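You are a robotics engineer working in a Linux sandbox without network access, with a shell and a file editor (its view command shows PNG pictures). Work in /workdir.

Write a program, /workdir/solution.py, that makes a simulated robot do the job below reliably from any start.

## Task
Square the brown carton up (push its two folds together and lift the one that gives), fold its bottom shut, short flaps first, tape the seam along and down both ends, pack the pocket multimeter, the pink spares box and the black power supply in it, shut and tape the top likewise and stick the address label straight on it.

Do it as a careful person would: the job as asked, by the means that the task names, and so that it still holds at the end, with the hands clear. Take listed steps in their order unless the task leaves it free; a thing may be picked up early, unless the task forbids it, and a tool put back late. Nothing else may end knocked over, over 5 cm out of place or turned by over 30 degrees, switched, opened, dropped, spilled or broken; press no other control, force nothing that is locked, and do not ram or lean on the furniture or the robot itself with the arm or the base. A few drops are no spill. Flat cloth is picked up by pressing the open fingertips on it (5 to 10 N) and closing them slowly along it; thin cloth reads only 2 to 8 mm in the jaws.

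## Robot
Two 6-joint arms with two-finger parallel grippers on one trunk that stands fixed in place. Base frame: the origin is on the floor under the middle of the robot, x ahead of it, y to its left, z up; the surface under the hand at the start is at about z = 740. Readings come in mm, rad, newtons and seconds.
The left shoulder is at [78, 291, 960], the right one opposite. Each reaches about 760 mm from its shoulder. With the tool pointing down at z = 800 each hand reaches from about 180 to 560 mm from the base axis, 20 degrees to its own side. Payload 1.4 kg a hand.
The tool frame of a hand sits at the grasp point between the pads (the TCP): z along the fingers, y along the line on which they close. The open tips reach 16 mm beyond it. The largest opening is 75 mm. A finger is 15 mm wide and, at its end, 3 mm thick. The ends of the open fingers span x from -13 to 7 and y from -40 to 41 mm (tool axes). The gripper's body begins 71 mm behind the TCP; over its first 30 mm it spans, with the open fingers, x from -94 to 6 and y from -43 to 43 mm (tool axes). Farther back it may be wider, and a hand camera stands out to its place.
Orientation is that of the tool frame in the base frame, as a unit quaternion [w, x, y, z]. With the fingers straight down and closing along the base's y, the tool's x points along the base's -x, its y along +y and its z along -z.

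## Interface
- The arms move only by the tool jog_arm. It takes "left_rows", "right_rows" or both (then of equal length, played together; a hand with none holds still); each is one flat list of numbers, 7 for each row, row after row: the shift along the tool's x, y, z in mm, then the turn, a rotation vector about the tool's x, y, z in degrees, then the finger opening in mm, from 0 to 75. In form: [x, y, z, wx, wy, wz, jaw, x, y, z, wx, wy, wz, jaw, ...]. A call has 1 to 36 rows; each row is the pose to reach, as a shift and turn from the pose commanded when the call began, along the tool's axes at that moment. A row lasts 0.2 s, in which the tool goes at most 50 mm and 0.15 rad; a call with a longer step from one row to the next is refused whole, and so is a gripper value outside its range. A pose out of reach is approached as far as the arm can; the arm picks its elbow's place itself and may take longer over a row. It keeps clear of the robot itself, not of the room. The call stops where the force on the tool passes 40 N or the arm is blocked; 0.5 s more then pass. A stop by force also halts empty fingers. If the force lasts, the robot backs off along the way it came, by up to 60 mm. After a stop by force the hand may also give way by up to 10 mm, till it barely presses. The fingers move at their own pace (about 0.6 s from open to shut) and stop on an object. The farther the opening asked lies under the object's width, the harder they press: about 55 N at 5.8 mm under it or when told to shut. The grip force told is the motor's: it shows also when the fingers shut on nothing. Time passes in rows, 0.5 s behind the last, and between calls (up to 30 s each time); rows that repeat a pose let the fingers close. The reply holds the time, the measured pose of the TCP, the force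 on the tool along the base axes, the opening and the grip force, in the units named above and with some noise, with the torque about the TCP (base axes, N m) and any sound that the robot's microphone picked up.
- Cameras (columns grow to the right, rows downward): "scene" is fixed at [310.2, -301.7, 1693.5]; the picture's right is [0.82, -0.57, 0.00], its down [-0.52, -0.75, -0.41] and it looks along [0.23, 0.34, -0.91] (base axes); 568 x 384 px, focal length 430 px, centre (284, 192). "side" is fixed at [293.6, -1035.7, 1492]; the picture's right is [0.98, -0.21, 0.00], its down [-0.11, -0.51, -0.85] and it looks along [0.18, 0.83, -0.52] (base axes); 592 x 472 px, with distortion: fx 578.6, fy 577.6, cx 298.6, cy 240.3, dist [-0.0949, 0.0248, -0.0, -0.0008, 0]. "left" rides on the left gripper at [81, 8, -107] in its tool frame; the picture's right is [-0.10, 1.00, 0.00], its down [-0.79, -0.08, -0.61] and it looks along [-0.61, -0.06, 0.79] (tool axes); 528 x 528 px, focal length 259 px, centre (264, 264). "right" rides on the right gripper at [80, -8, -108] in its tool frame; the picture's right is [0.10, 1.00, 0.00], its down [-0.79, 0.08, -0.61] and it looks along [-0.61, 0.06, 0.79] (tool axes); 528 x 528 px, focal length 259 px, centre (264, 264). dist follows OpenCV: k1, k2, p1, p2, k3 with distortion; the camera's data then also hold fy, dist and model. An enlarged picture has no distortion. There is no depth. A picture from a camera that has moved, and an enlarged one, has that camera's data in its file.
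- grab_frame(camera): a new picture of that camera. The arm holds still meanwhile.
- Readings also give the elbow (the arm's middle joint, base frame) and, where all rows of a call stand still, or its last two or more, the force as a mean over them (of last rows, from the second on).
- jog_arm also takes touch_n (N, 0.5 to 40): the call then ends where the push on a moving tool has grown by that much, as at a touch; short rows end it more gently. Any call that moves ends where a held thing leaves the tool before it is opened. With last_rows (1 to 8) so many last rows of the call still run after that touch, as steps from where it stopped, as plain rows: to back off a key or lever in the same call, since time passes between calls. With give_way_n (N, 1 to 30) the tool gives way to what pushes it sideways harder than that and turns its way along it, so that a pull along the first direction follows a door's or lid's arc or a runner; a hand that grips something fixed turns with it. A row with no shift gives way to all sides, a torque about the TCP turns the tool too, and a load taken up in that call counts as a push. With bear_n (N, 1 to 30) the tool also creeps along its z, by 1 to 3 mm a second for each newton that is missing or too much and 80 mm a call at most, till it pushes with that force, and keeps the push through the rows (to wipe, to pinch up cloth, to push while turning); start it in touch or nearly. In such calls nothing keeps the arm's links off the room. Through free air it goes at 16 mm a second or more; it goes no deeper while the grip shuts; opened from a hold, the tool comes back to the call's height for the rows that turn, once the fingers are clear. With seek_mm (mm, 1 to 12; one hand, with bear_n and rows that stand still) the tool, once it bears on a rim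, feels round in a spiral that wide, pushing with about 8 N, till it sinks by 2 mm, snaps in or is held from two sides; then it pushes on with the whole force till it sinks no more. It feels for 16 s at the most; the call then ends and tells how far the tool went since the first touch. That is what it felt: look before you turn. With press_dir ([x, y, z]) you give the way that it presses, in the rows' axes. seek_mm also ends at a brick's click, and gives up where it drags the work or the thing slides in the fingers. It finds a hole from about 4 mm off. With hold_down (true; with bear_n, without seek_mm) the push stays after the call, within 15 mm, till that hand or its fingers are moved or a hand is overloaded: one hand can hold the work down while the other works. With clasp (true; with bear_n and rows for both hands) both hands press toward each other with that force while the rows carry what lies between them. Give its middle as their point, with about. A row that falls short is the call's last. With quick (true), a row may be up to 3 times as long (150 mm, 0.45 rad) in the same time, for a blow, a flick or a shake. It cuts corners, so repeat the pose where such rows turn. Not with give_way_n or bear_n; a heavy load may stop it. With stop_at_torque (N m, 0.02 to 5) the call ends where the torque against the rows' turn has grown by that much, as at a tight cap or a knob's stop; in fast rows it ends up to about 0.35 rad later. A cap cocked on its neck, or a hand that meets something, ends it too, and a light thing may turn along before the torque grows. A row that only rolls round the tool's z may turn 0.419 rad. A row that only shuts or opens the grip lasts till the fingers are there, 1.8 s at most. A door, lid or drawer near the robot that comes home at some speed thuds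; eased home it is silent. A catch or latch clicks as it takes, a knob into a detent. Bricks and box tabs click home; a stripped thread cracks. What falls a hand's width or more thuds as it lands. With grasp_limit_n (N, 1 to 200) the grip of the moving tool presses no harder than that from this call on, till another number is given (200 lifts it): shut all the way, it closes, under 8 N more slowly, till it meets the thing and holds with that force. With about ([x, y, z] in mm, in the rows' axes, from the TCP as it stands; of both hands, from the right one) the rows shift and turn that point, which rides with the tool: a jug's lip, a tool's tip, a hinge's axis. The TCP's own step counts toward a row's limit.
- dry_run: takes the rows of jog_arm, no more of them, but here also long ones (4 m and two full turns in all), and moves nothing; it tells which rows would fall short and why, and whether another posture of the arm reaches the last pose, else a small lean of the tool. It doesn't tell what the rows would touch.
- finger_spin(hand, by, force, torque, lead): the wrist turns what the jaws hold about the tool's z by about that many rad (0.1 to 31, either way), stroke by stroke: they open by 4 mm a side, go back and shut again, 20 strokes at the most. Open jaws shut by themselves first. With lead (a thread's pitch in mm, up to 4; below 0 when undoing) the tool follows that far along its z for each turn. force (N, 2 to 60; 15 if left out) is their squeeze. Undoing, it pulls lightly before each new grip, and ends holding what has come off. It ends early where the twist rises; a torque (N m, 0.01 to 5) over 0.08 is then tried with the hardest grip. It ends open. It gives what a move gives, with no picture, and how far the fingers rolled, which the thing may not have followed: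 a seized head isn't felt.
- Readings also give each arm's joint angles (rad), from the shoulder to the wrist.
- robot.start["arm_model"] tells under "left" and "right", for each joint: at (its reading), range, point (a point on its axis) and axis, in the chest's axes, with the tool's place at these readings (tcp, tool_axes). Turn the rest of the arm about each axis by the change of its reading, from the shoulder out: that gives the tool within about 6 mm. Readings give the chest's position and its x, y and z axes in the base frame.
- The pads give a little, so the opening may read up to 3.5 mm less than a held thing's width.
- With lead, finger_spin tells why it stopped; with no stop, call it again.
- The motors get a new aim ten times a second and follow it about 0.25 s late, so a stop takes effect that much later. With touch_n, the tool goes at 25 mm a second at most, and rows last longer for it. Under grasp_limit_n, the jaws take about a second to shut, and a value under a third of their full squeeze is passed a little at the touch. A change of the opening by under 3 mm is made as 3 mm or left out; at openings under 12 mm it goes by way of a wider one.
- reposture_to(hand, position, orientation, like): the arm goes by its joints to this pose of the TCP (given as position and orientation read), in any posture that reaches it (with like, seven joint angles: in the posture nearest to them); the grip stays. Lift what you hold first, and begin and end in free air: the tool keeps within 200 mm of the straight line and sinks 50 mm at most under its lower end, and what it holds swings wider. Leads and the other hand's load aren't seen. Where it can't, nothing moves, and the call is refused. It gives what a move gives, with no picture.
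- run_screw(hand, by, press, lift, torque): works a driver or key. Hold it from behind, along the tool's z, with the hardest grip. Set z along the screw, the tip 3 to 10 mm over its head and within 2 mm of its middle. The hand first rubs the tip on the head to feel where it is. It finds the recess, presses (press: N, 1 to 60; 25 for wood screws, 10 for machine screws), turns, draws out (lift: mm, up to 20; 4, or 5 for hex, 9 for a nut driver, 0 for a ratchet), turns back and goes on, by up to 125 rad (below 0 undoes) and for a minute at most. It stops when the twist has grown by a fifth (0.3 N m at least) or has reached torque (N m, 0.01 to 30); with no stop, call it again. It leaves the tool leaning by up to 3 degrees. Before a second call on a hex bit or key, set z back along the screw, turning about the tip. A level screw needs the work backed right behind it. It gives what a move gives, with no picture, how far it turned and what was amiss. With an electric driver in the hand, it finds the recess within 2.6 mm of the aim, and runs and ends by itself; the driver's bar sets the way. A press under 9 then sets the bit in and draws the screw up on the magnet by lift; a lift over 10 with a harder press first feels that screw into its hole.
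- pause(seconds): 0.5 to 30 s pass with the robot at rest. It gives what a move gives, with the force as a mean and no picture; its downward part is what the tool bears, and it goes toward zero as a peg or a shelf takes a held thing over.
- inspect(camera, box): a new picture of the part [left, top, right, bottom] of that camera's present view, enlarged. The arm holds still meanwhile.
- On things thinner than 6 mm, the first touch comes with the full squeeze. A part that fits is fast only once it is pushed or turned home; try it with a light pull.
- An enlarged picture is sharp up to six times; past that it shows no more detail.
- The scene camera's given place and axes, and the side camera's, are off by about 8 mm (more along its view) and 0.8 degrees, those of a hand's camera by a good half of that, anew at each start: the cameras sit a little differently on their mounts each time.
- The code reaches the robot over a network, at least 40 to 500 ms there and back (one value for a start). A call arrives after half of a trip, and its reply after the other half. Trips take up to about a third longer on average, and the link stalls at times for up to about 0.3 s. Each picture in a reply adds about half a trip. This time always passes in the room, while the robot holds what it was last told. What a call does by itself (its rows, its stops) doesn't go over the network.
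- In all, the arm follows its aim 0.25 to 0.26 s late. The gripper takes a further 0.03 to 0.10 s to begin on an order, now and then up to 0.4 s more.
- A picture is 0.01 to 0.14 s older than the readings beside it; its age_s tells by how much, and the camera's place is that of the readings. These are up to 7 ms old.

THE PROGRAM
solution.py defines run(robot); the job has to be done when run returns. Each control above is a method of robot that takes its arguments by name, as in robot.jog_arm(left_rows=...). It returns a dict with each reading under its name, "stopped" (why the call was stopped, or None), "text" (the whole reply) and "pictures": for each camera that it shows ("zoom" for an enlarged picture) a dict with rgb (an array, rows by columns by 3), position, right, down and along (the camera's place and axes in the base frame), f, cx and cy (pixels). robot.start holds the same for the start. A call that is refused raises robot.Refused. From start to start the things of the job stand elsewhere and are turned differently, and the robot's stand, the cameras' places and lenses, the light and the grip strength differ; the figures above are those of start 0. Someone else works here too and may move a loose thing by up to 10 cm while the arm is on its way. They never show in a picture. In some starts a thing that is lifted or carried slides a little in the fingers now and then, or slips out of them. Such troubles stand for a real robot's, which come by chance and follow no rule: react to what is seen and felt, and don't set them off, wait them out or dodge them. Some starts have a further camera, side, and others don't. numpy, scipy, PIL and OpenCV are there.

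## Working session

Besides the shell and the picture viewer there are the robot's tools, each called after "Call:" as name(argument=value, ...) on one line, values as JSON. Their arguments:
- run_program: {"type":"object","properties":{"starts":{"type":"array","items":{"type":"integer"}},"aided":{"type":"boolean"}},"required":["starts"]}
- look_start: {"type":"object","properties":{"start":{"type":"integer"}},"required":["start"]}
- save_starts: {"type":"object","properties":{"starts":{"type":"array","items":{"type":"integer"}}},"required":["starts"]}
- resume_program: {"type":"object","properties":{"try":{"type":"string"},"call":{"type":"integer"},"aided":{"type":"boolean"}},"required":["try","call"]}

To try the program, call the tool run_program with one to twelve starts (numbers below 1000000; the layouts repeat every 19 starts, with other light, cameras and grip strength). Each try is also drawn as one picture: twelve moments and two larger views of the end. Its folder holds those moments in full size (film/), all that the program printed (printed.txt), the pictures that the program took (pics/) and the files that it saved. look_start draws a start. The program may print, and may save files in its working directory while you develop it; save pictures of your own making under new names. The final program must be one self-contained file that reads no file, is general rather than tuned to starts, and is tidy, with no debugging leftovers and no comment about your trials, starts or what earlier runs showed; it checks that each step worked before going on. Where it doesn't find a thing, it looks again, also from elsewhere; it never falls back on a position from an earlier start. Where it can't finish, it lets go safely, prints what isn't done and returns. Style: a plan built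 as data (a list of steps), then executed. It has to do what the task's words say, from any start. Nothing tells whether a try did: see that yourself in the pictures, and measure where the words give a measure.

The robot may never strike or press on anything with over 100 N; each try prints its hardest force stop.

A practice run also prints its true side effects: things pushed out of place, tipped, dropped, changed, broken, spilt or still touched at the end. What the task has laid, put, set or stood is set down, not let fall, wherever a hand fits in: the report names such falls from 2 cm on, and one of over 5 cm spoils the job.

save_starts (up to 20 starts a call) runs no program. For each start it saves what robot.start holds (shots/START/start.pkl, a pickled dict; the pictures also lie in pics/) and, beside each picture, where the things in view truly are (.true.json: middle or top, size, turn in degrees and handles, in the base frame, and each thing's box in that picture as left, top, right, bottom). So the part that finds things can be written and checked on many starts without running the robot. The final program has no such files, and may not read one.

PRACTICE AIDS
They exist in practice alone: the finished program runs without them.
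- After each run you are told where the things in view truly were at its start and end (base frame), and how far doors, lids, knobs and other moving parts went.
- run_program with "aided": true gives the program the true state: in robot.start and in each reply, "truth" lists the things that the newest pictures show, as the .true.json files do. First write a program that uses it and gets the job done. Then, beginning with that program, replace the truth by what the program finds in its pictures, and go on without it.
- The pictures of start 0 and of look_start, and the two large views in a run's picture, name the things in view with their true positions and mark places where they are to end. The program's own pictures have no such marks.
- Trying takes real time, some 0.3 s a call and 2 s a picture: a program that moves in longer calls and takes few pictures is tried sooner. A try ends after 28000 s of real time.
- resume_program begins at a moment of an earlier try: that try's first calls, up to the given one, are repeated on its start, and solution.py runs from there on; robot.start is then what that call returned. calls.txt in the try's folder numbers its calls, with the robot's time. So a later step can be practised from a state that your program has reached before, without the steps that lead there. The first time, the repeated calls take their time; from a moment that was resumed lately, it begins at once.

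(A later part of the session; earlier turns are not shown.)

```bash
cd /workdir && ls && wc -l src/*.py
```

```text
old
pics
runs
shots
solution.py
src
start0
tools
v
   112 src/base.py
   130 src/cam.py
   146 src/dev.py
   160 src/edges.py
   131 src/find.py
   205 src/look.py
   111 src/plan.py
   327 src/rig.py
   816 src/steps.py
   184 src/world.py
  2322 total
```

```bash
cd /workdir && cat src/steps.py
```

```text
def pointing(p, toward, lean):
    """Fingers that lean from straight down toward a level direction, with the camera behind them."""
    return Pose(p, frame(toward * sin(lean) - UP * cos(lean), x=-toward * cos(lean) - UP * sin(lean)))


def outward(side, p):
    return unit((p - shoulder(side)) * vec(1, 1, 0))


def upright_as_can_be(hand, p, rise=100):
    poses = [pointing(p, outward(hand.side, p), lean) for lean in range(0, 70, 5)]
    return next((g for g in poses if min(hand.reach(g), hand.reach(g + UP * rise)) > 0.35), poses[-1])


def slack(key):
    """The same key without any push."""
    return {k: v * 0 if k.endswith("_push") else v for k, v in key.items()}


def park(job, *sides):
    for side in sides:
        hand, place = job.rig.hands[side], vec(300, 380 if side == "left" else -480, 1010)
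        if norm(hand.goal.p - place) > 5:
            job.rig.travel(side, upright_as_can_be(hand, place, 0))


def raised(key, height):
    return {side: key[side] + UP * height for side in SIDES if side in key}


def fence(x, y, z, radius):
    return np.vstack([string_of_balls(a, b, radius, 22) for a, b in loop(rectangle(x, y, z))])


def fold_tips(place):
    """The closed fingertips of both hands, on the table beside the two folds of the flat carton."""
    return {"left": place @ Pose((-123, 0, 0), frame((sin(35), 0, -cos(35)), x=(0, -1, 0)) @ rot((0, 1, 0), -20)),
            "right": place @ Pose((274, -5, 0), frame((-sin(20), 0, -cos(20)), x=(0, -1, 0)) @ rot((0, 1, 0), -12))}


FLAT_RIM = fence(370, 248, 8, 2) + (75, 0, 0, 0)
FLAT_ROOM = np.vstack([FLAT_RIM] + [carried_along(tip @ TIP.inv(), hand_balls(side, 0)) for side, tip in fold_tips(ORIGIN).items()])
WORK_ROOM = np.vstack([fence(LONG, WIDE + 25, 20, 35), string_of_balls((-250, -10, 75), (220, -10, 75), 60)])


def flat_place(job, *but):
    """Where the flat carton is handy to both arms, with room for the hands at its folds and a free way there."""
    now, others = job.places[FLAT], job.rig.things(FLAT, "table", *but)
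    spots = [level((x, y, TABLE), yaw) for x in range(int(max(340, job.edge + 75)), 500, 15)
             for y in range(-260, -60, 12) for yaw in range(-110, -60, 10)]

    def merit(spot):
        tips = fold_tips(spot)
        reach = min(job.left.reach(tips["left"] + spot.R @ vec(85, 0, 173)), *(job.right.reach(tips["right"] + UP * h) for h in (0, 90)))
        handy = -abs(spot.p[0] - 400) / 12 - abs(spot.p[1] + 140) / 20 - abs(bearing(spot.R[:, 0]) + 85) / 6
        return min(clearance(carried_along(spot, FLAT_ROOM), others), 20) + 100 * min(reach, 0.3) + handy + 4 * (spot is now)

    at_first = min(clearance(carried_along(now, FLAT_RIM), others), 8)
    free = lambda spot: all(clearance(carried_along(now.toward(spot, k / 5), FLAT_RIM), others) > at_first - 6 for k in range(1, 5))
    return next(filter(free, sorted(spots + [now], key=merit, reverse=True)))


def share_out_table(job):
    """Choose where the carton is to be worked on, askew, so that both hands get at its ends, and what has to stay free for that.
    On its bottom it is lower, and has to be turned farther for the hand with the gun to keep clear of the robot's stand."""
    fixed = job.rig.things(*ITEMS, FLAT, GUN, "table")
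    spots = [level((x, y, TABLE), -55) for x in range(int(max(405, job.edge + 110)), 520, 10) for y in range(-190, -100, 10)]
    first = max(spots, key=lambda s: min(clearance(carried_along(s, WORK_ROOM), fixed), 10) - norm(s.p[:2] - (415, -165)) / 6)
    x = max(first.p[0], 425)
    job.work = {ON_FLAPS: first, ON_BOTTOM: level((x, first.p[1], TABLE), min(-55, (x - 465) / 4 - 50))}
    now, flat = job.places[FLAT], flat_place(job, *ITEMS)
    job.kept_free = np.vstack([*(carried_along(place, WORK_ROOM) for place in job.work.values()),
                               carried_along(first, fence(LONG, 2 * FLAP + HIGH, 20, 20)),
                               carried_along(flat, FLAT_ROOM + (0, 0, 0, 15)), carried_along(now.toward(flat, 0.5), FLAT_RIM)])


def grip_room(hand, name, tcp):
    """How comfortably (1: just enough) the hand gets to this grip on a thing and up from it."""
    poses = [p @ hand.tool for p in (tcp, tcp + UP * 80)]
    room = min(hand.reach(p) for p in poses) / 0.15
    return room if room < 0.5 else min([room] + [hand.room(p, HOLDS[name].opening, but=(name, "table"), alone=True) / 8 for p in poses])


def pick_up(job, hand, name, grip):
    rig, side, hold = job.rig, hand.side, HOLDS[name]

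    def keys():
        tcp = job.places[name] @ grip
        if grip_room(hand, name, tcp) < 0.5:
            raise Trouble(f"the {name} has been moved")
        return [{side: tcp + UP * h, side + "_jaw": hold.opening, "speed": v} for h, v in ((80, 100), (40, 100), (0, 25))]

    park(job, hand.other.side)
    hand.use(ORIGIN)
    _, above, down = job.approach(keys, functools.partial(job.see, name))
    job.doubted.add(name)
    rig.move(above, rest=0)
    rig.move(down, touch_n=15)
    rig.grip(side, 0, grasp_limit_n=hold.force)
    note("took", name, hand.width)
    if abs(hand.width - hold.width) > 8:
        raise Trouble(f"the {name} is not in the fingers")
    job.hold(hand, name, grip)
    rig.move({side: hand.goal + UP * 70}, speed=90)
    job.see_held(hand)


def release(job, hand, opening):
    """Open the fingers where they are; the thing stays behind."""
    place = hand.pose @ HOLDS[hand.held].point.inv()
    hand.held = hand.carried = None
    hand.use(ORIGIN)
    job.rig.go({hand.side: hand.goal}, {hand.side + "_jaw": opening, "rows": 4}, rest=0)
    return place


def put_down(job, hand, place):
    rig, name = job.rig, hand.held
    rest = place @ HOLDS[name].point
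    park(job, hand.other.side)
    rig.travel(hand.side, rest + UP * 70)
    job.see_held(hand)
    rig.move({hand.side: rest + UP * 50}, {hand.side: rest + UP * 15}, {hand.side: rest, "speed": 35}, speed=100)
    release(job, hand, HOLDS[name].opening)
    rig.move({hand.side: hand.goal + UP * 80}, speed=100)
    hand.use(TIP)
    job.know(name, place)
    job.see(name, hand.side)


def shift(job, name, ways, spots, *tests):
    """Move a thing to the first of some places that passes a test, the first test if can be, by a roomy way (hand, grip) to hold it.
    Tells whether there was such a place."""
    others, holds = job.rig.things(name, "table"), HOLDS[name].balls
    spots = [s for s in spots if clearance(carried_along(s, holds), others) > 20]
    ways = [(grip_room(hand, name, job.places[name] @ grip), hand, grip) for hand, grip in ways]
    for least, most in ((1.5, math.inf), (1.0, 1.5), (0.6, 1.0)):
        each = [[(hand, grip) for room, hand, grip in ways if least < room <= most and hand.side == side] for side in SIDES]
        fair = [way for some in each for way in some[::1 + len(some) // 14]]
        for good, spot in itertools.product(tests, spots if fair else ()):
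            if any(hand.reach(spot @ grip @ hand.tool) > 0.2 for hand, grip in fair) and good(spot):
                for hand, grip in fair:
                    if grip_room(hand, name, spot @ grip) > 1.3:
                        pick_up(job, hand, name, grip)
                        put_down(job, hand, spot)
                        return True
    return False


def spots_near(job, name, ys, yaws):
    """Places on the table, the nearest to where a thing is first."""
    now = job.places[name]
    spots = [level((x, y, TABLE), yaw) for x in range(int(job.edge) + 60, 660, 25) for y in range(*ys, 25) for yaw in yaws]
    return sorted(spots, key=lambda s: norm(s.p - now.p) + abs(wrap(bearing(s.R[:, 0]) - bearing(now.R[:, 0]))) / 2)


def aside(job, name, place):
    return clearance(job.kept_free, [b.at(place) for b in BODIES[name]])


def item_grip(name, lean, along=0, tilt=0, turn=0):
    """The TCP in an item's axes, with the fingertips just clear of the table."""
    height = 5 + 16 * cos(lean) + 8 * sin(abs(lean)) + (ITEMS[name][1] / 2 + 10) * sin(abs(tilt))
    axes = rot((1, 0, 0), tilt) @ frame((sin(lean), 0, -cos(lean)), x=(-1, 0, 0))
    return level((0, 0, 0), turn) @ Pose((along, -16 * axes[1, 2], height), axes)


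def item_ways(job, name, tilts, leans, alongs=(0,)):
    return [(hand, item_grip(name, lean, along, tilt, turn)) for along in alongs for tilt in tilts for lean in leans
            for turn in (0, 180) for hand in (job.left, job.right)]


def drag_keys(job, name):
    """Keys by which closed fingertips on one end of an item draw it to where a hand can grip it; none if there is no such way."""
    (length, _, height), now, others = ITEMS[name], job.places[name], job.rig.things(name, "table")
    free = lambda hand, pose: all(hand.reach(p) > 0.12 and hand.room(p, 0, (name, "table"), True) > 8 for p in (pose, pose + UP * 70))
    room = lambda step: clearance(carried_along(now + step, HOLDS[name].balls), others)
    touches = [(hand, pointing(now @ vec(s * (length / 2 - 14), 0, height - 2), outward(hand.side, now.p), lean) @ level((0, 0, 0), roll))
               for lean in range(0, 61, 12) for roll in (0, 45, -45, 90, -90) for s in (-1, 1) for hand in (job.left, job.right)]
    touches, ways = [touch for touch in touches if free(*touch)], item_ways(job, name, (0,), (0, 20, -20, 40, -40))
    for step in sorted((vec(x, y, 0) for x in range(-150, 151, 15) for y in range(-150, 151, 15) if x or y), key=norm):
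        x, y, _ = now.p + step
        if (x > job.edge + 55 and y < job.brink - 55 and min(room(step * k / 6) for k in range(1, 7)) > min(room(0) - 2, 8)
                and any(grip_room(hand, name, (now + step) @ grip) > 1.6 for hand, grip in ways)):
            for hand, pose in touches:
                if free(hand, pose + step / 2) and free(hand, pose + step):
                    return [{hand.side: p} for p in (pose + UP * 70, pose, pose + step)]
    return []


def drag_item(job, name):
    """Draw an item out that is too hemmed in to be gripped; tells whether there was a way."""
    rig = job.rig
    if not drag_keys(job, name):
        return False
    _, on, end = job.approach(lambda: drag_keys(job, name), functools.partial(job.see, name))
    (side, start), = on.items()
    job.doubted.add(name)
    rig.move(raised(on, 15), {**raised(on, -6), "speed": 30}, speed=90)
    sunk = rig.hands[side].pose.p[2] - start.p[2]
    rig.move({**raised(on, sunk), side + "_push": -UP * 4}, raised(end, sunk), speed=40)
    note("dragged", sunk)
    rig.let_go(side)
    rig.move({side: rig.hands[side].goal + UP * 70}, speed=90)
    job.know(name, job.places[name] + (end[side].p - start.p))
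    job.see(name, side, afresh=True)
    return True


def shift_item(job, name, *tests):
    ways = item_ways(job, name, (0, 6, -6, 12, -12), (0, 15, -15, 30, -30, 45, -45, 58, -58), (0, 22, -22))
    return shift(job, name, ways, spots_near(job, name, (-440, int(job.brink) - 50), range(0, 360, 20)), *tests)


def make_room(job):
    """Move the items aside that lie in the way of the work and, if that can be done, those that the carton would be in the way of."""
    carton = Carton(job.work[ON_BOTTOM], ON_BOTTOM).boxes()

    def fine(name, ways, margin, place):
        return aside(job, name, place) > margin and any(
            grip_room(hand, name, place @ grip) > 1.4 + margin / 30 and clearance(hand.balls(place @ grip @ hand.tool, 75), carton) > 12
            for hand, grip in ways)

    def move_aside(name):
        upright, packing = item_ways(job, name, (0,), (0, 20, -20, 40, -40)), [(job.right, g) for g in packing_grips(name)]
        return (fine(name, item_ways(job, name, (0, 12, -12), range(-45, 46, 15)), 0, job.places[name]) or
                shift_item(job, name, *(functools.partial(fine, name, *test) for test in ((packing, 15), (upright, 15), (upright, 4)))))

    order = sorted(ITEMS, key=lambda name: abs(job.places[name].p[0] - 450))
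    for name in [name for name in order if not (move_aside(name) or drag_item(job, name) and move_aside(name))]:
        if aside(job, name, job.places[name]) < -10 and not move_aside(name):
            raise Trouble(f"there is no other place for the {name}")
    job.tidy = True


def handle_grip(lean=10, camera=1, tilt=0):
    """The TCP in the gun's axes; for taping, the camera is on the side of its nose."""
    return Pose(HANDLE, rot((1, 0, 0), tilt) @ frame((sin(lean), 0, -cos(lean)), x=(camera, 0, 0)))


def shift_gun(job, spots, good):
    ways = [(job.right, handle_grip(lean, -1, tilt)) for tilt in (0, 6, -6, 12, -12) for lean in (10, 20, 30, 40, 50)]
    if not shift(job, GUN, ways, spots, good):
        raise Trouble("the tape gun is out of reach")


def gun_is_ready(job, place, margin=0):
    return grip_room(job.right, GUN, place @ handle_grip()) > 1 + margin / 20 and aside(job, GUN, place) > margin


def lay_gun_ready(job):
    """Turn the gun so that the right hand can take it the way it has to for taping."""
    if not gun_is_ready(job, job.places[GUN]):
        shift_gun(job, spots_near(job, GUN, (-640, -350), range(0, 100, 10)), lambda spot: gun_is_ready(job, spot, 15))


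def gun_is_back(job):
    return max(np.divide(job.places[GUN].gap(job.gun_home), (32, 15))) < 1


def return_gun(job):
    shift_gun(job, [job.gun_home + vec(x, y, 0) for x, y in ((0, 0), (-15, 0), (0, -15), (0, 15), (-20, 15), (-20, -15))], bool)


def slide_flat_carton(job):
    rig = job.rig

    def tips(place):
        return {hand.side: upright_as_can_be(hand, place @ vec(x, 0, 10)) for hand, x in ((job.left, -55), (job.right, 190))}

    if flat_place(job) is job.places[FLAT]:
        return
    _, on = job.approach(lambda: [raised(tips(job.places[FLAT]), 110), tips(job.places[FLAT])], functools.partial(job.see, FLAT))
    start, end = job.places[FLAT], flat_place(job)
    job.doubted.add(FLAT)
    rig.move(raised(on, 15), {**raised(on, -5), "speed": 40}, speed=120)
    for part in (0, 0.5, 1, 1):
        key = tips(start.toward(end, part))
        key = {s: Pose((*key[s].p[:2], rig.hands[s].pose.p[2]), key[s].R) for s in SIDES}
        rig.move({**key, "left_push": -UP * 4, "right_push": -UP * 4}, speed=60, rest=1)
        for hand in rig.hands.values() if part else ():
            hand.trim(UP)
    note("drag")
    rig.let_go(*SIDES)
    rig.move(raised(key, 110), speed=120)
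    job.know(FLAT, end)
    job.see(FLAT, *SIDES)


def square_up(job):
    """Push the two folds together, lift the right one as it gives, and bend on so far that the carton springs back square."""
    rig, left, right = job.rig, job.left, job.right
    slide_flat_carton(job)
    _, tips = job.approach(lambda: [raised(fold_tips(job.places[FLAT]), h) for h in (90, 0)], functools.partial(job.see, FLAT))
    job.doubted.add(FLAT)
    place, height = job.places[FLAT], 9.5 + (0, 2, -2)[job.attempt % 3]
    u = place.R[:, 0]
    rig.move(raised(tips, 20), {**raised(tips, -4), "speed": 30}, speed=120)
    note("table", left.pose.p[2], right.pose.p[2])
    tips = {s: Pose((*tips[s].p[:2], rig.hands[s].pose.p[2]), tips[s].R) for s in SIDES}
    rig.move({"left": tips["left"], "left_push": -UP * 3, "right": tips["right"] + UP * (height + 3.5)}, {"right": tips["right"] + UP * height}, speed=30)
< truncated lines 302-519 >
..., top, -50, (-1.5, -7)))
    for x in range(-98, -190, -7):
        if roll(key(x, top, -58, (-1.5, -7)))[1] < on_top - 10:
            break
    roll(key(-3 - wall, -14, -58), key(2 - wall, -14, -58, (6.5, 0)))
    roll(key(2 - wall, leg, -58, (6.5, 0)))
    roll(key(-wall - 15, leg - 2, -50), key(-wall - 30, leg - 4, -30), key(-wall - 80, leg - 4, -20))
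    rig.move({"left": job.left.goal + UP * 10, "left_push": UP * 0}, {"left": job.left.goal @ Pose((0, 0, -60))}, speed=80)
    park(job, "left")
    rig.move({"right": gun.goal + UP * 110}, speed=120)
    put_down(job, gun, job.places[GUN])
    check_tape(job)
    job.taped.add(job.box.rim)


def check_tape(job):
    """Each hand looks at its end of the carton: there has to be tape all along the seam and down both ends."""
    seen = collections.defaultdict(list)
    for _ in range(3):
        for side, s, askew in zip(SIDES, (-1, 1), ((-35, 35), (-62, -30))):
            job.step_back(side, job.box.at(s * LONG / 2, 0, -20), 240, (35, 65), bearing(-s * job.box.u) + vec(*askew))
        job.see_carton(*SIDES)
        box = job.box
        parts = {"seam": ([box.at(x, 0, CARD) for x in range(-98, 99, 14)], UP),
                 **{side + " end": ([box.at(s * (LONG / 2 + CARD + 3), 0, z) for z in (-14, -23, -32)], s * box.u) for side, s in zip(SIDES, (-1, 1))}}
        for view, (name, (points, outward)) in itertools.product([job.snapshot(side) for side in SIDES], parts.items()):
            seen[name].append(tape_shows(view, box, np.array(points), outward))
        best = {name: np.fmax.reduce(rows) for name, rows in seen.items()}
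        note("orange", *(v * 10 for v in best.values()))
        if all(np.all(v > 0.14) for v in best.values()):
            return
    for name, v in best.items():
        if np.any(v < 0.14):
            raise Trouble(f"there is tape missing on the {name}")


CLASP_AXES = {"left": pointing(UP, vec(1, 0, 0), 66).R, "right": frame((-0.75, 0.5, -0.45), x=(-0.25, -0.8, -0.55))}


def clasp_keys(job, stages):
    """Keys for the closed fingertips of both hands at the carton's end walls; a stage is (carton, point on its axis, gap, force).
    The rest of each hand keeps clear of the plane of its wall."""
    keys = []
    for box, point, gap, force in stages:
        key, half = {}, LONG / 2 + CARD + max(gap, 2)
        swept = [block(Pose(point, box.place.R), (-half, half), (-165, 165), (-165, 165))]
        for side, s in zip(SIDES, (1, -1)):
            want = Pose(point - box.u * s * half, box.place.R @ CLASP_AXES[side])
            want = job.rig.hands[side].ease(want, 0, keys[-1][side] if keys else None, swept)
            key[side], key[side + "_push"] = want - box.u * s * min(gap - 2, 0), box.u * s * force
        keys.append(key)
    return keys


def slide_carton(job):
    """Clasp the standing carton by its ends and slide it to the work place."""
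    moved = lambda part: job.box.moved(job.box.pose.toward(job.work[job.box.rim], part))
    stages = ((0, 40, 0), (0, 15, 0), (0, -4, 0), *((k / 4, -4, 6) for k in range(5)), (1, 0, 0), (1, 30, 0))
    keys = job.approach(lambda: clasp_keys(job, [(moved(part), moved(part).at(0, 0, -40), *rest) for part, *rest in stages]), job.see_carton)
    job.rig.move(*keys[1:-2], speed=40, turn=15)
    for hand in (job.left, job.right):
        hand.trim(moved(1).u)
    job.rig.move(keys[-3], rest=3)
    note("slid")
    job.left.bias = job.right.bias = np.zeros(6)
    job.rig.move(*keys[-2:], speed=60)
    job.know_carton(moved(1))
    job.see_carton(*SIDES, afresh=True)


def lay_down(job):
    """Clasp the carton off its middle and lift it: it swings between the fingertips, and is set down with its taped end away."""
    rig, clasp, others = job.rig, vec(0, -40, 113), job.rig.things("carton", "table")
    outline = np.vstack([fence(LONG, HIGH + FLAP, z, 4) - (0, FLAP / 2, 0, 0) for z in (10, 80, 160)])
    spots = [level(job.work[ON_BOTTOM] @ vec(0, ahead, 0), yaw) for ahead in range(0, 71, 10) for yaw in (-56, -62, -68)]
    end = lying(max(spots, key=lambda s: min(clearance(carried_along(s, outline), others), 20) - abs(s.p[0] - 470) / 8
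                    - abs(bearing(s.R[:, 0]) + 62) / 3), ON_BOTTOM)

    def stage(part, height, gap=-4, force=8):
        first, last = job.box.pose @ clasp, end.pose @ vec(0, -clasp[1], ON_BOTTOM + FLAP - clasp[2])
        point = (first + (last - first) * part) * vec(1, 1, 0) + UP * (TABLE + height)
        return job.box.moved(job.box.place.toward(end.place, part)), point, gap, force

    stages = ((0, 113, 40, 0), (0, 113, 15, 0), (0, 113, -4, 0), (0, 113), (0.15, 140), (0.35, 170), (0.5, 180), (0.75, 150), (1, 117),
              (1, 117, 0, 0), (1, 120, 30, 0))
    keys = job.approach(lambda: clasp_keys(job, [stage(*s) for s in stages]), job.follow_carton)
    for part in (keys[1:4], keys[4:5], keys[5:7], keys[7:9], keys[9:]):
        rig.move(*part, speed=50, turn=20, rest=3)
        note("roll")
    unturned = job.box.moved(end.place)
    job.know_carton(end)
    job.see_carton(*SIDES, afresh=True, or_else=[Carton(end.place, ON_BOTTOM), unturned])


# Where an item goes on the carton's floor, how it is gripped for that, and how far the hand tilts to fit in between the flaps.
Slot = collections.namedtuple("Slot", "x y lean along tilt")
SLOTS = {METER: Slot(3, 7, 0, 0, 11), SPARES: Slot(-38, 31, -8, 26, 19), SUPPLY: Slot(58, 31, 32, 0, 18)}


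def packing_grips(name):
    return [item_grip(name, SLOTS[name].lean, SLOTS[name].along, turn=turn) for turn in (0, 180)]


def packing_grip(job, name, place):
    return max(((grip_room(job.right, name, place @ g), g) for g in packing_grips(name)), key=lambda g: g[0])


def over_floor(job, x, y, z, tilt):
    return job.box.pose @ Pose((x, y, 2 * CARD + z), rot((1, 0, 0), tilt))


def look_inside(job, name):
    """Look down into the carton for an item; tells whether it is to be seen there."""
    job.approach(lambda: [{"right": over_floor(job, 8, 0, 205, 10) @ pointing(UP * 0, vec(1, 0, 0), -8), "right_jaw": 75}], job.see_carton)
    place = job.box.place
    others = job.box.boxes() + [INSIDE_LOOKS[n].at(place @ p).boxes[0] for n, p in job.packed.items() if n != name]
    sighting = locate([job.snapshot("right")], INSIDE_LOOKS[name], place @ job.packed.get(name, ORIGIN), 90, 90, others)
    if sighting.sure:
        job.packed[name] = place.inv() @ sighting.found
        job.doubted.discard(name)
        job.rig.world.pop(name, None)
        note("inside", job.packed[name].p[:2], bearing(job.packed[name].R[:, 0]))
    return sighting.sure


def hand_over(job, name):
    """Bring an item to where the right hand can grip it for packing; if need be, first to where that hand gets at it at all."""
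    ways = [grip for hand, grip in item_ways(job, name, (0, 12, -12), (0, 15, -15, 30, -30, 45, -45)) if hand is job.right]
    handy = [lambda spot, least=least: packing_grip(job, name, spot)[0] > least for least in (1.8, 1.3)]
    within_reach = lambda spot: any(grip_room(job.right, name, spot @ grip) > 1.7 for grip in ways)
    for _ in range(4):
        if packing_grip(job, name, job.places[name])[0] > 1:
            return
        if not (shift_item(job, name, *handy) or shift_item(job, name, within_reach) or drag_item(job, name)):
            break
    raise Trouble(f"the {name} is out of reach")


def pack(job, name):
    """The right hand lays an item on the carton's floor."""
    rig, hand, slot, width = job.rig, job.right, SLOTS[name], ITEMS[name][1]
    hand_over(job, name)
    grip = packing_grip(job, name, job.places[name])[1]
    pick_up(job, hand, name, grip)
    turn = level((0, 0, 0), 0 if grip.R[0, 0] < 0 else 180)
    key = lambda height: {"right": over_floor(job, slot.x, slot.y, height + width / 2 * sin(slot.tilt), slot.tilt) @ turn}
    job.approach(lambda: [key(190)], job.follow_carton)
    job.see_held(hand)
    if max(np.divide(grip.gap(hand.tool.inv()), (14, 12))) > 1:
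        raise Trouble(f"the {name} has slid in the fingers")
    rig.move(key(180), key(55), speed=70)
    note("in")
    if norm(hand.miss) > 10:
        raise Trouble("the hand is caught in the carton")
    rig.go(key(2), touch_n=15)
    note("down", hand.width)
    if not job.still_holds(hand):
        raise Trouble(f"the {name} has slipped out of the fingers")
    release(job, hand, width + 8)
    rig.move({"right": hand.goal + UP * 185}, speed=90)
    note("out")
    hand.use(TIP)
    job.packed[name] = Pose((slot.x, slot.y, 0))
    job.doubted.discard(name)
    look_inside(job, name)


def meter_is_aside(job):
    place = job.packed[METER]
    return len(job.packed) > 1 or max((place @ rectangle(*ITEMS[METER]))[:, 1]) < -9


def push_meter_aside(job):
    """The hand gets down only in the far half of the carton: push the multimeter to the near wall, at last by opening the fingers."""
    def keys():
        y = np.clip(job.packed[METER].p[1], -30, 10)
        stages = ((y + 44, 195, 0), (y + 44, 11, 0), (10, 11, 0), *((10, 11, jaw) for jaw in (14, 26, 38, 48)), (12, 195, 30))
        return [{"right": over_floor(job, 3, y, z, 9 + y / 4) @ pointing(UP * 0, vec(1, 0, 0), 0), "right_jaw": jaw, "rows": 2}
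                for y, z, jaw in stages]

    _, down, *pushes, out = job.approach(keys, job.follow_carton)
    job.rig.move(down, speed=70)
    note("beside")
    job.rig.move(*pushes, speed=25)
    note("pushed")
    job.rig.move(out, speed=90)
    if not look_inside(job, METER):
        raise Trouble("the multimeter is not to be seen in the carton")


def label_grip(swing, camera):
    """The fingertips in the label's axes, above and below the end that stands out from the feeder."""
    return PINCH @ level((0, 0, 0), swing) @ Pose((0, 0, 0), frame((0, 1, 0), x=(camera, 0, 0)))


def label_place(box):
    """Where the label's pinched end belongs: it lies along the seam, on the far flap."""
    return Pose(box.at(PINCH.p[1], 31, CARD), frame(UP, y=box.u))


def laying(box, slope, pitch):
    """The label's pinched end, pitched down, while its free end is at its place; the line between them has this slope."""
    return (label_place(box) + box.u * (97 - 95.5 * cos(slope)) + UP * 95.5 * sin(slope)).turned(box.t, pitch)


def laying_pitch(job, tool):
    """The least pitch at which the left hand can lay the label that it holds at this point, or None."""
    hand = job.left
    for pitch in range(25, 51, 5):
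        poses = [laying(job.box, slope, pitch) @ tool.inv() @ hand.tool + UP * 25 * (slope > 40) for slope in (pitch / 5 + 4, 60)]
        if all(hand.reach(p) > 0.17 and clearance(arm_balls("left", p @ hand.tool.inv(), 0), job.rig.things()) > 6 for p in poses):
            return pitch


def take_label(job):
    rig, hand, tools = job.rig, job.left, []

    def keys():
        place, ways = job.places[LABEL], itertools.product(range(15, 71, 5), range(-45, 31, 15), (-1, 1))
        for pitch, swing, camera in sorted(ways, key=lambda way: way[0] + abs(way[1]) / 2):
            tips, jaw = place @ label_grip(swing, camera).turned((-1, 0, 0), pitch), 18 + pitch / 2
            shifts = (0, 18 - 18 * cos(pitch), 18 * sin(pitch)), (0, 10, 45), (0, 0, 120)
            poses = [tips @ Pose((0, 0, -45)), tips, *(tips + place.R @ shift for shift in shifts)]
            tools.append(TIP @ label_grip(swing, camera).inv() @ PINCH)
            if all(hand.reach(p) > 0.17 and hand.room(p, jaw, but=(LABEL,), alone=True) > 8 for p in poses) and laying_pitch(job, tools[-1]):
                note("way", pitch, swing, camera, laying_pitch(job, tools[-1]))
                return [{"left": p, "left_jaw": jaw * (k < 2)} for k, p in enumerate(poses)]
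        raise Trouble("the label is out of reach")

    _, around, shut, *peeled = job.approach(keys, lambda _: job.see(LABEL, "right", afresh=True))
    job.doubted.add(LABEL)
    rig.move(around, speed=40, rest=0)
    rig.move(shut, speed=20, rest=5, grasp_limit_n=HOLDS[LABEL].force)
    note("pinched", hand.width)
    park(job, "right")
    rig.move(*peeled, speed=40)
    rig.world["feeder"] = rig.world[LABEL][:1]
    job.hold(hand, LABEL, PINCH @ tools[-1].inv())
    job.doubted.discard(LABEL)


def dab(job, along, across=0, jaw=0, tilt=0):
    """Keys by which the right hand presses straight down on the label; rubbing would drag the carton along."""
    hand, box = job.right, job.box
    poses = [pointing(label_place(box) @ vec(across, along, 2), box.t, lean).turned(box.t, tilt) for lean in range(0, 40, 5)]
    pose = next((p for p in poses if hand.reach(p + UP * 60) > 0.25), poses[-1])
    return [{"right": pose + UP * 12, "right_jaw": jaw}, {"right": pose - UP * 4, "speed": 40},
            {"right_push": -UP * 8, "rows": 2}, {"rows": 4}, {"right_push": UP * 0, "rows": 2}, {"right": pose + UP * 12}]


def lay_label(job):
    """Set the label's free end down first and lay the rest after it; the right hand holds it while the left slips out."""
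    rig, hand = job.rig, job.left

    def keys():
        pitch = laying_pitch(job, hand.tool) or 40
        way = [laying(job.box, slope, pitch) for slope in np.linspace(pitch + 18, pitch / 5, 6)]
        return [{"left": pose} for pose in (way[0] + UP * 30, *way)]

    def see(_):
        job.step_back("right", hand.goal @ vec(0, 50, -30), 260, (15, 45))
        job.see_label_held()
        return job.see_carton("right")

    _, above, *down = job.approach(keys, see)
    far, middle = dab(job, 80, tilt=15), dab(job, 47, tilt=15)
    rig.travel("right", far[0]["right"] + UP * 40 + job.box.u * 20, 0)
    rig.move(above, speed=50)
    hand.trim()
    rig.move(*down, speed=30)
    note("laid")
    rig.move(*far, *middle[:4], speed=70)
    note("pressed")
    dsnap("pressed")
    hand.held = hand.carried = None
    job.labelled = 1
    rig.move({"left": hand.goal + UP * 6, "left_jaw": 14, "rows": 4}, {"left": hand.goal @ Pose((0, -60, 6))}, speed=25)
    hand.use(TIP)
    rig.move(*middle[4:], speed=70)
    note("away")


def press_label(job):
    """Press the label down, along its middle and its edges, and see that it lies flat and straight."""
    park(job, "left")
    job.approach(lambda: [raised(dab(job, 40)[0], 70)], job.see_carton)
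    for across in (0, -26, 26):
        job.rig.move(*(key for along in (78, 40, 2) for key in dab(job, along, across, 18)), speed=70)
        note("dabbed")
    for side in SIDES:
        job.step_back(side, job.box.at(), 270, (30, 50))
    job.see_carton(*SIDES)
    place = label_place(job.box)
    sighting, bends = locate_label([job.snapshot(side) for side in SIDES], place, 0)
    note("label", sighting.edges * 100, (place.inv() @ sighting.found).p, np.degrees(rotvec(place.R.T @ sighting.found.R)), bends)
    if not sighting.sure or max(np.abs(bends)) > 6 or max(np.divide(place.gap(sighting.found), (15, 6))) > 1:
        raise Trouble("the label does not lie flat and straight")
    job.labelled = 2
```

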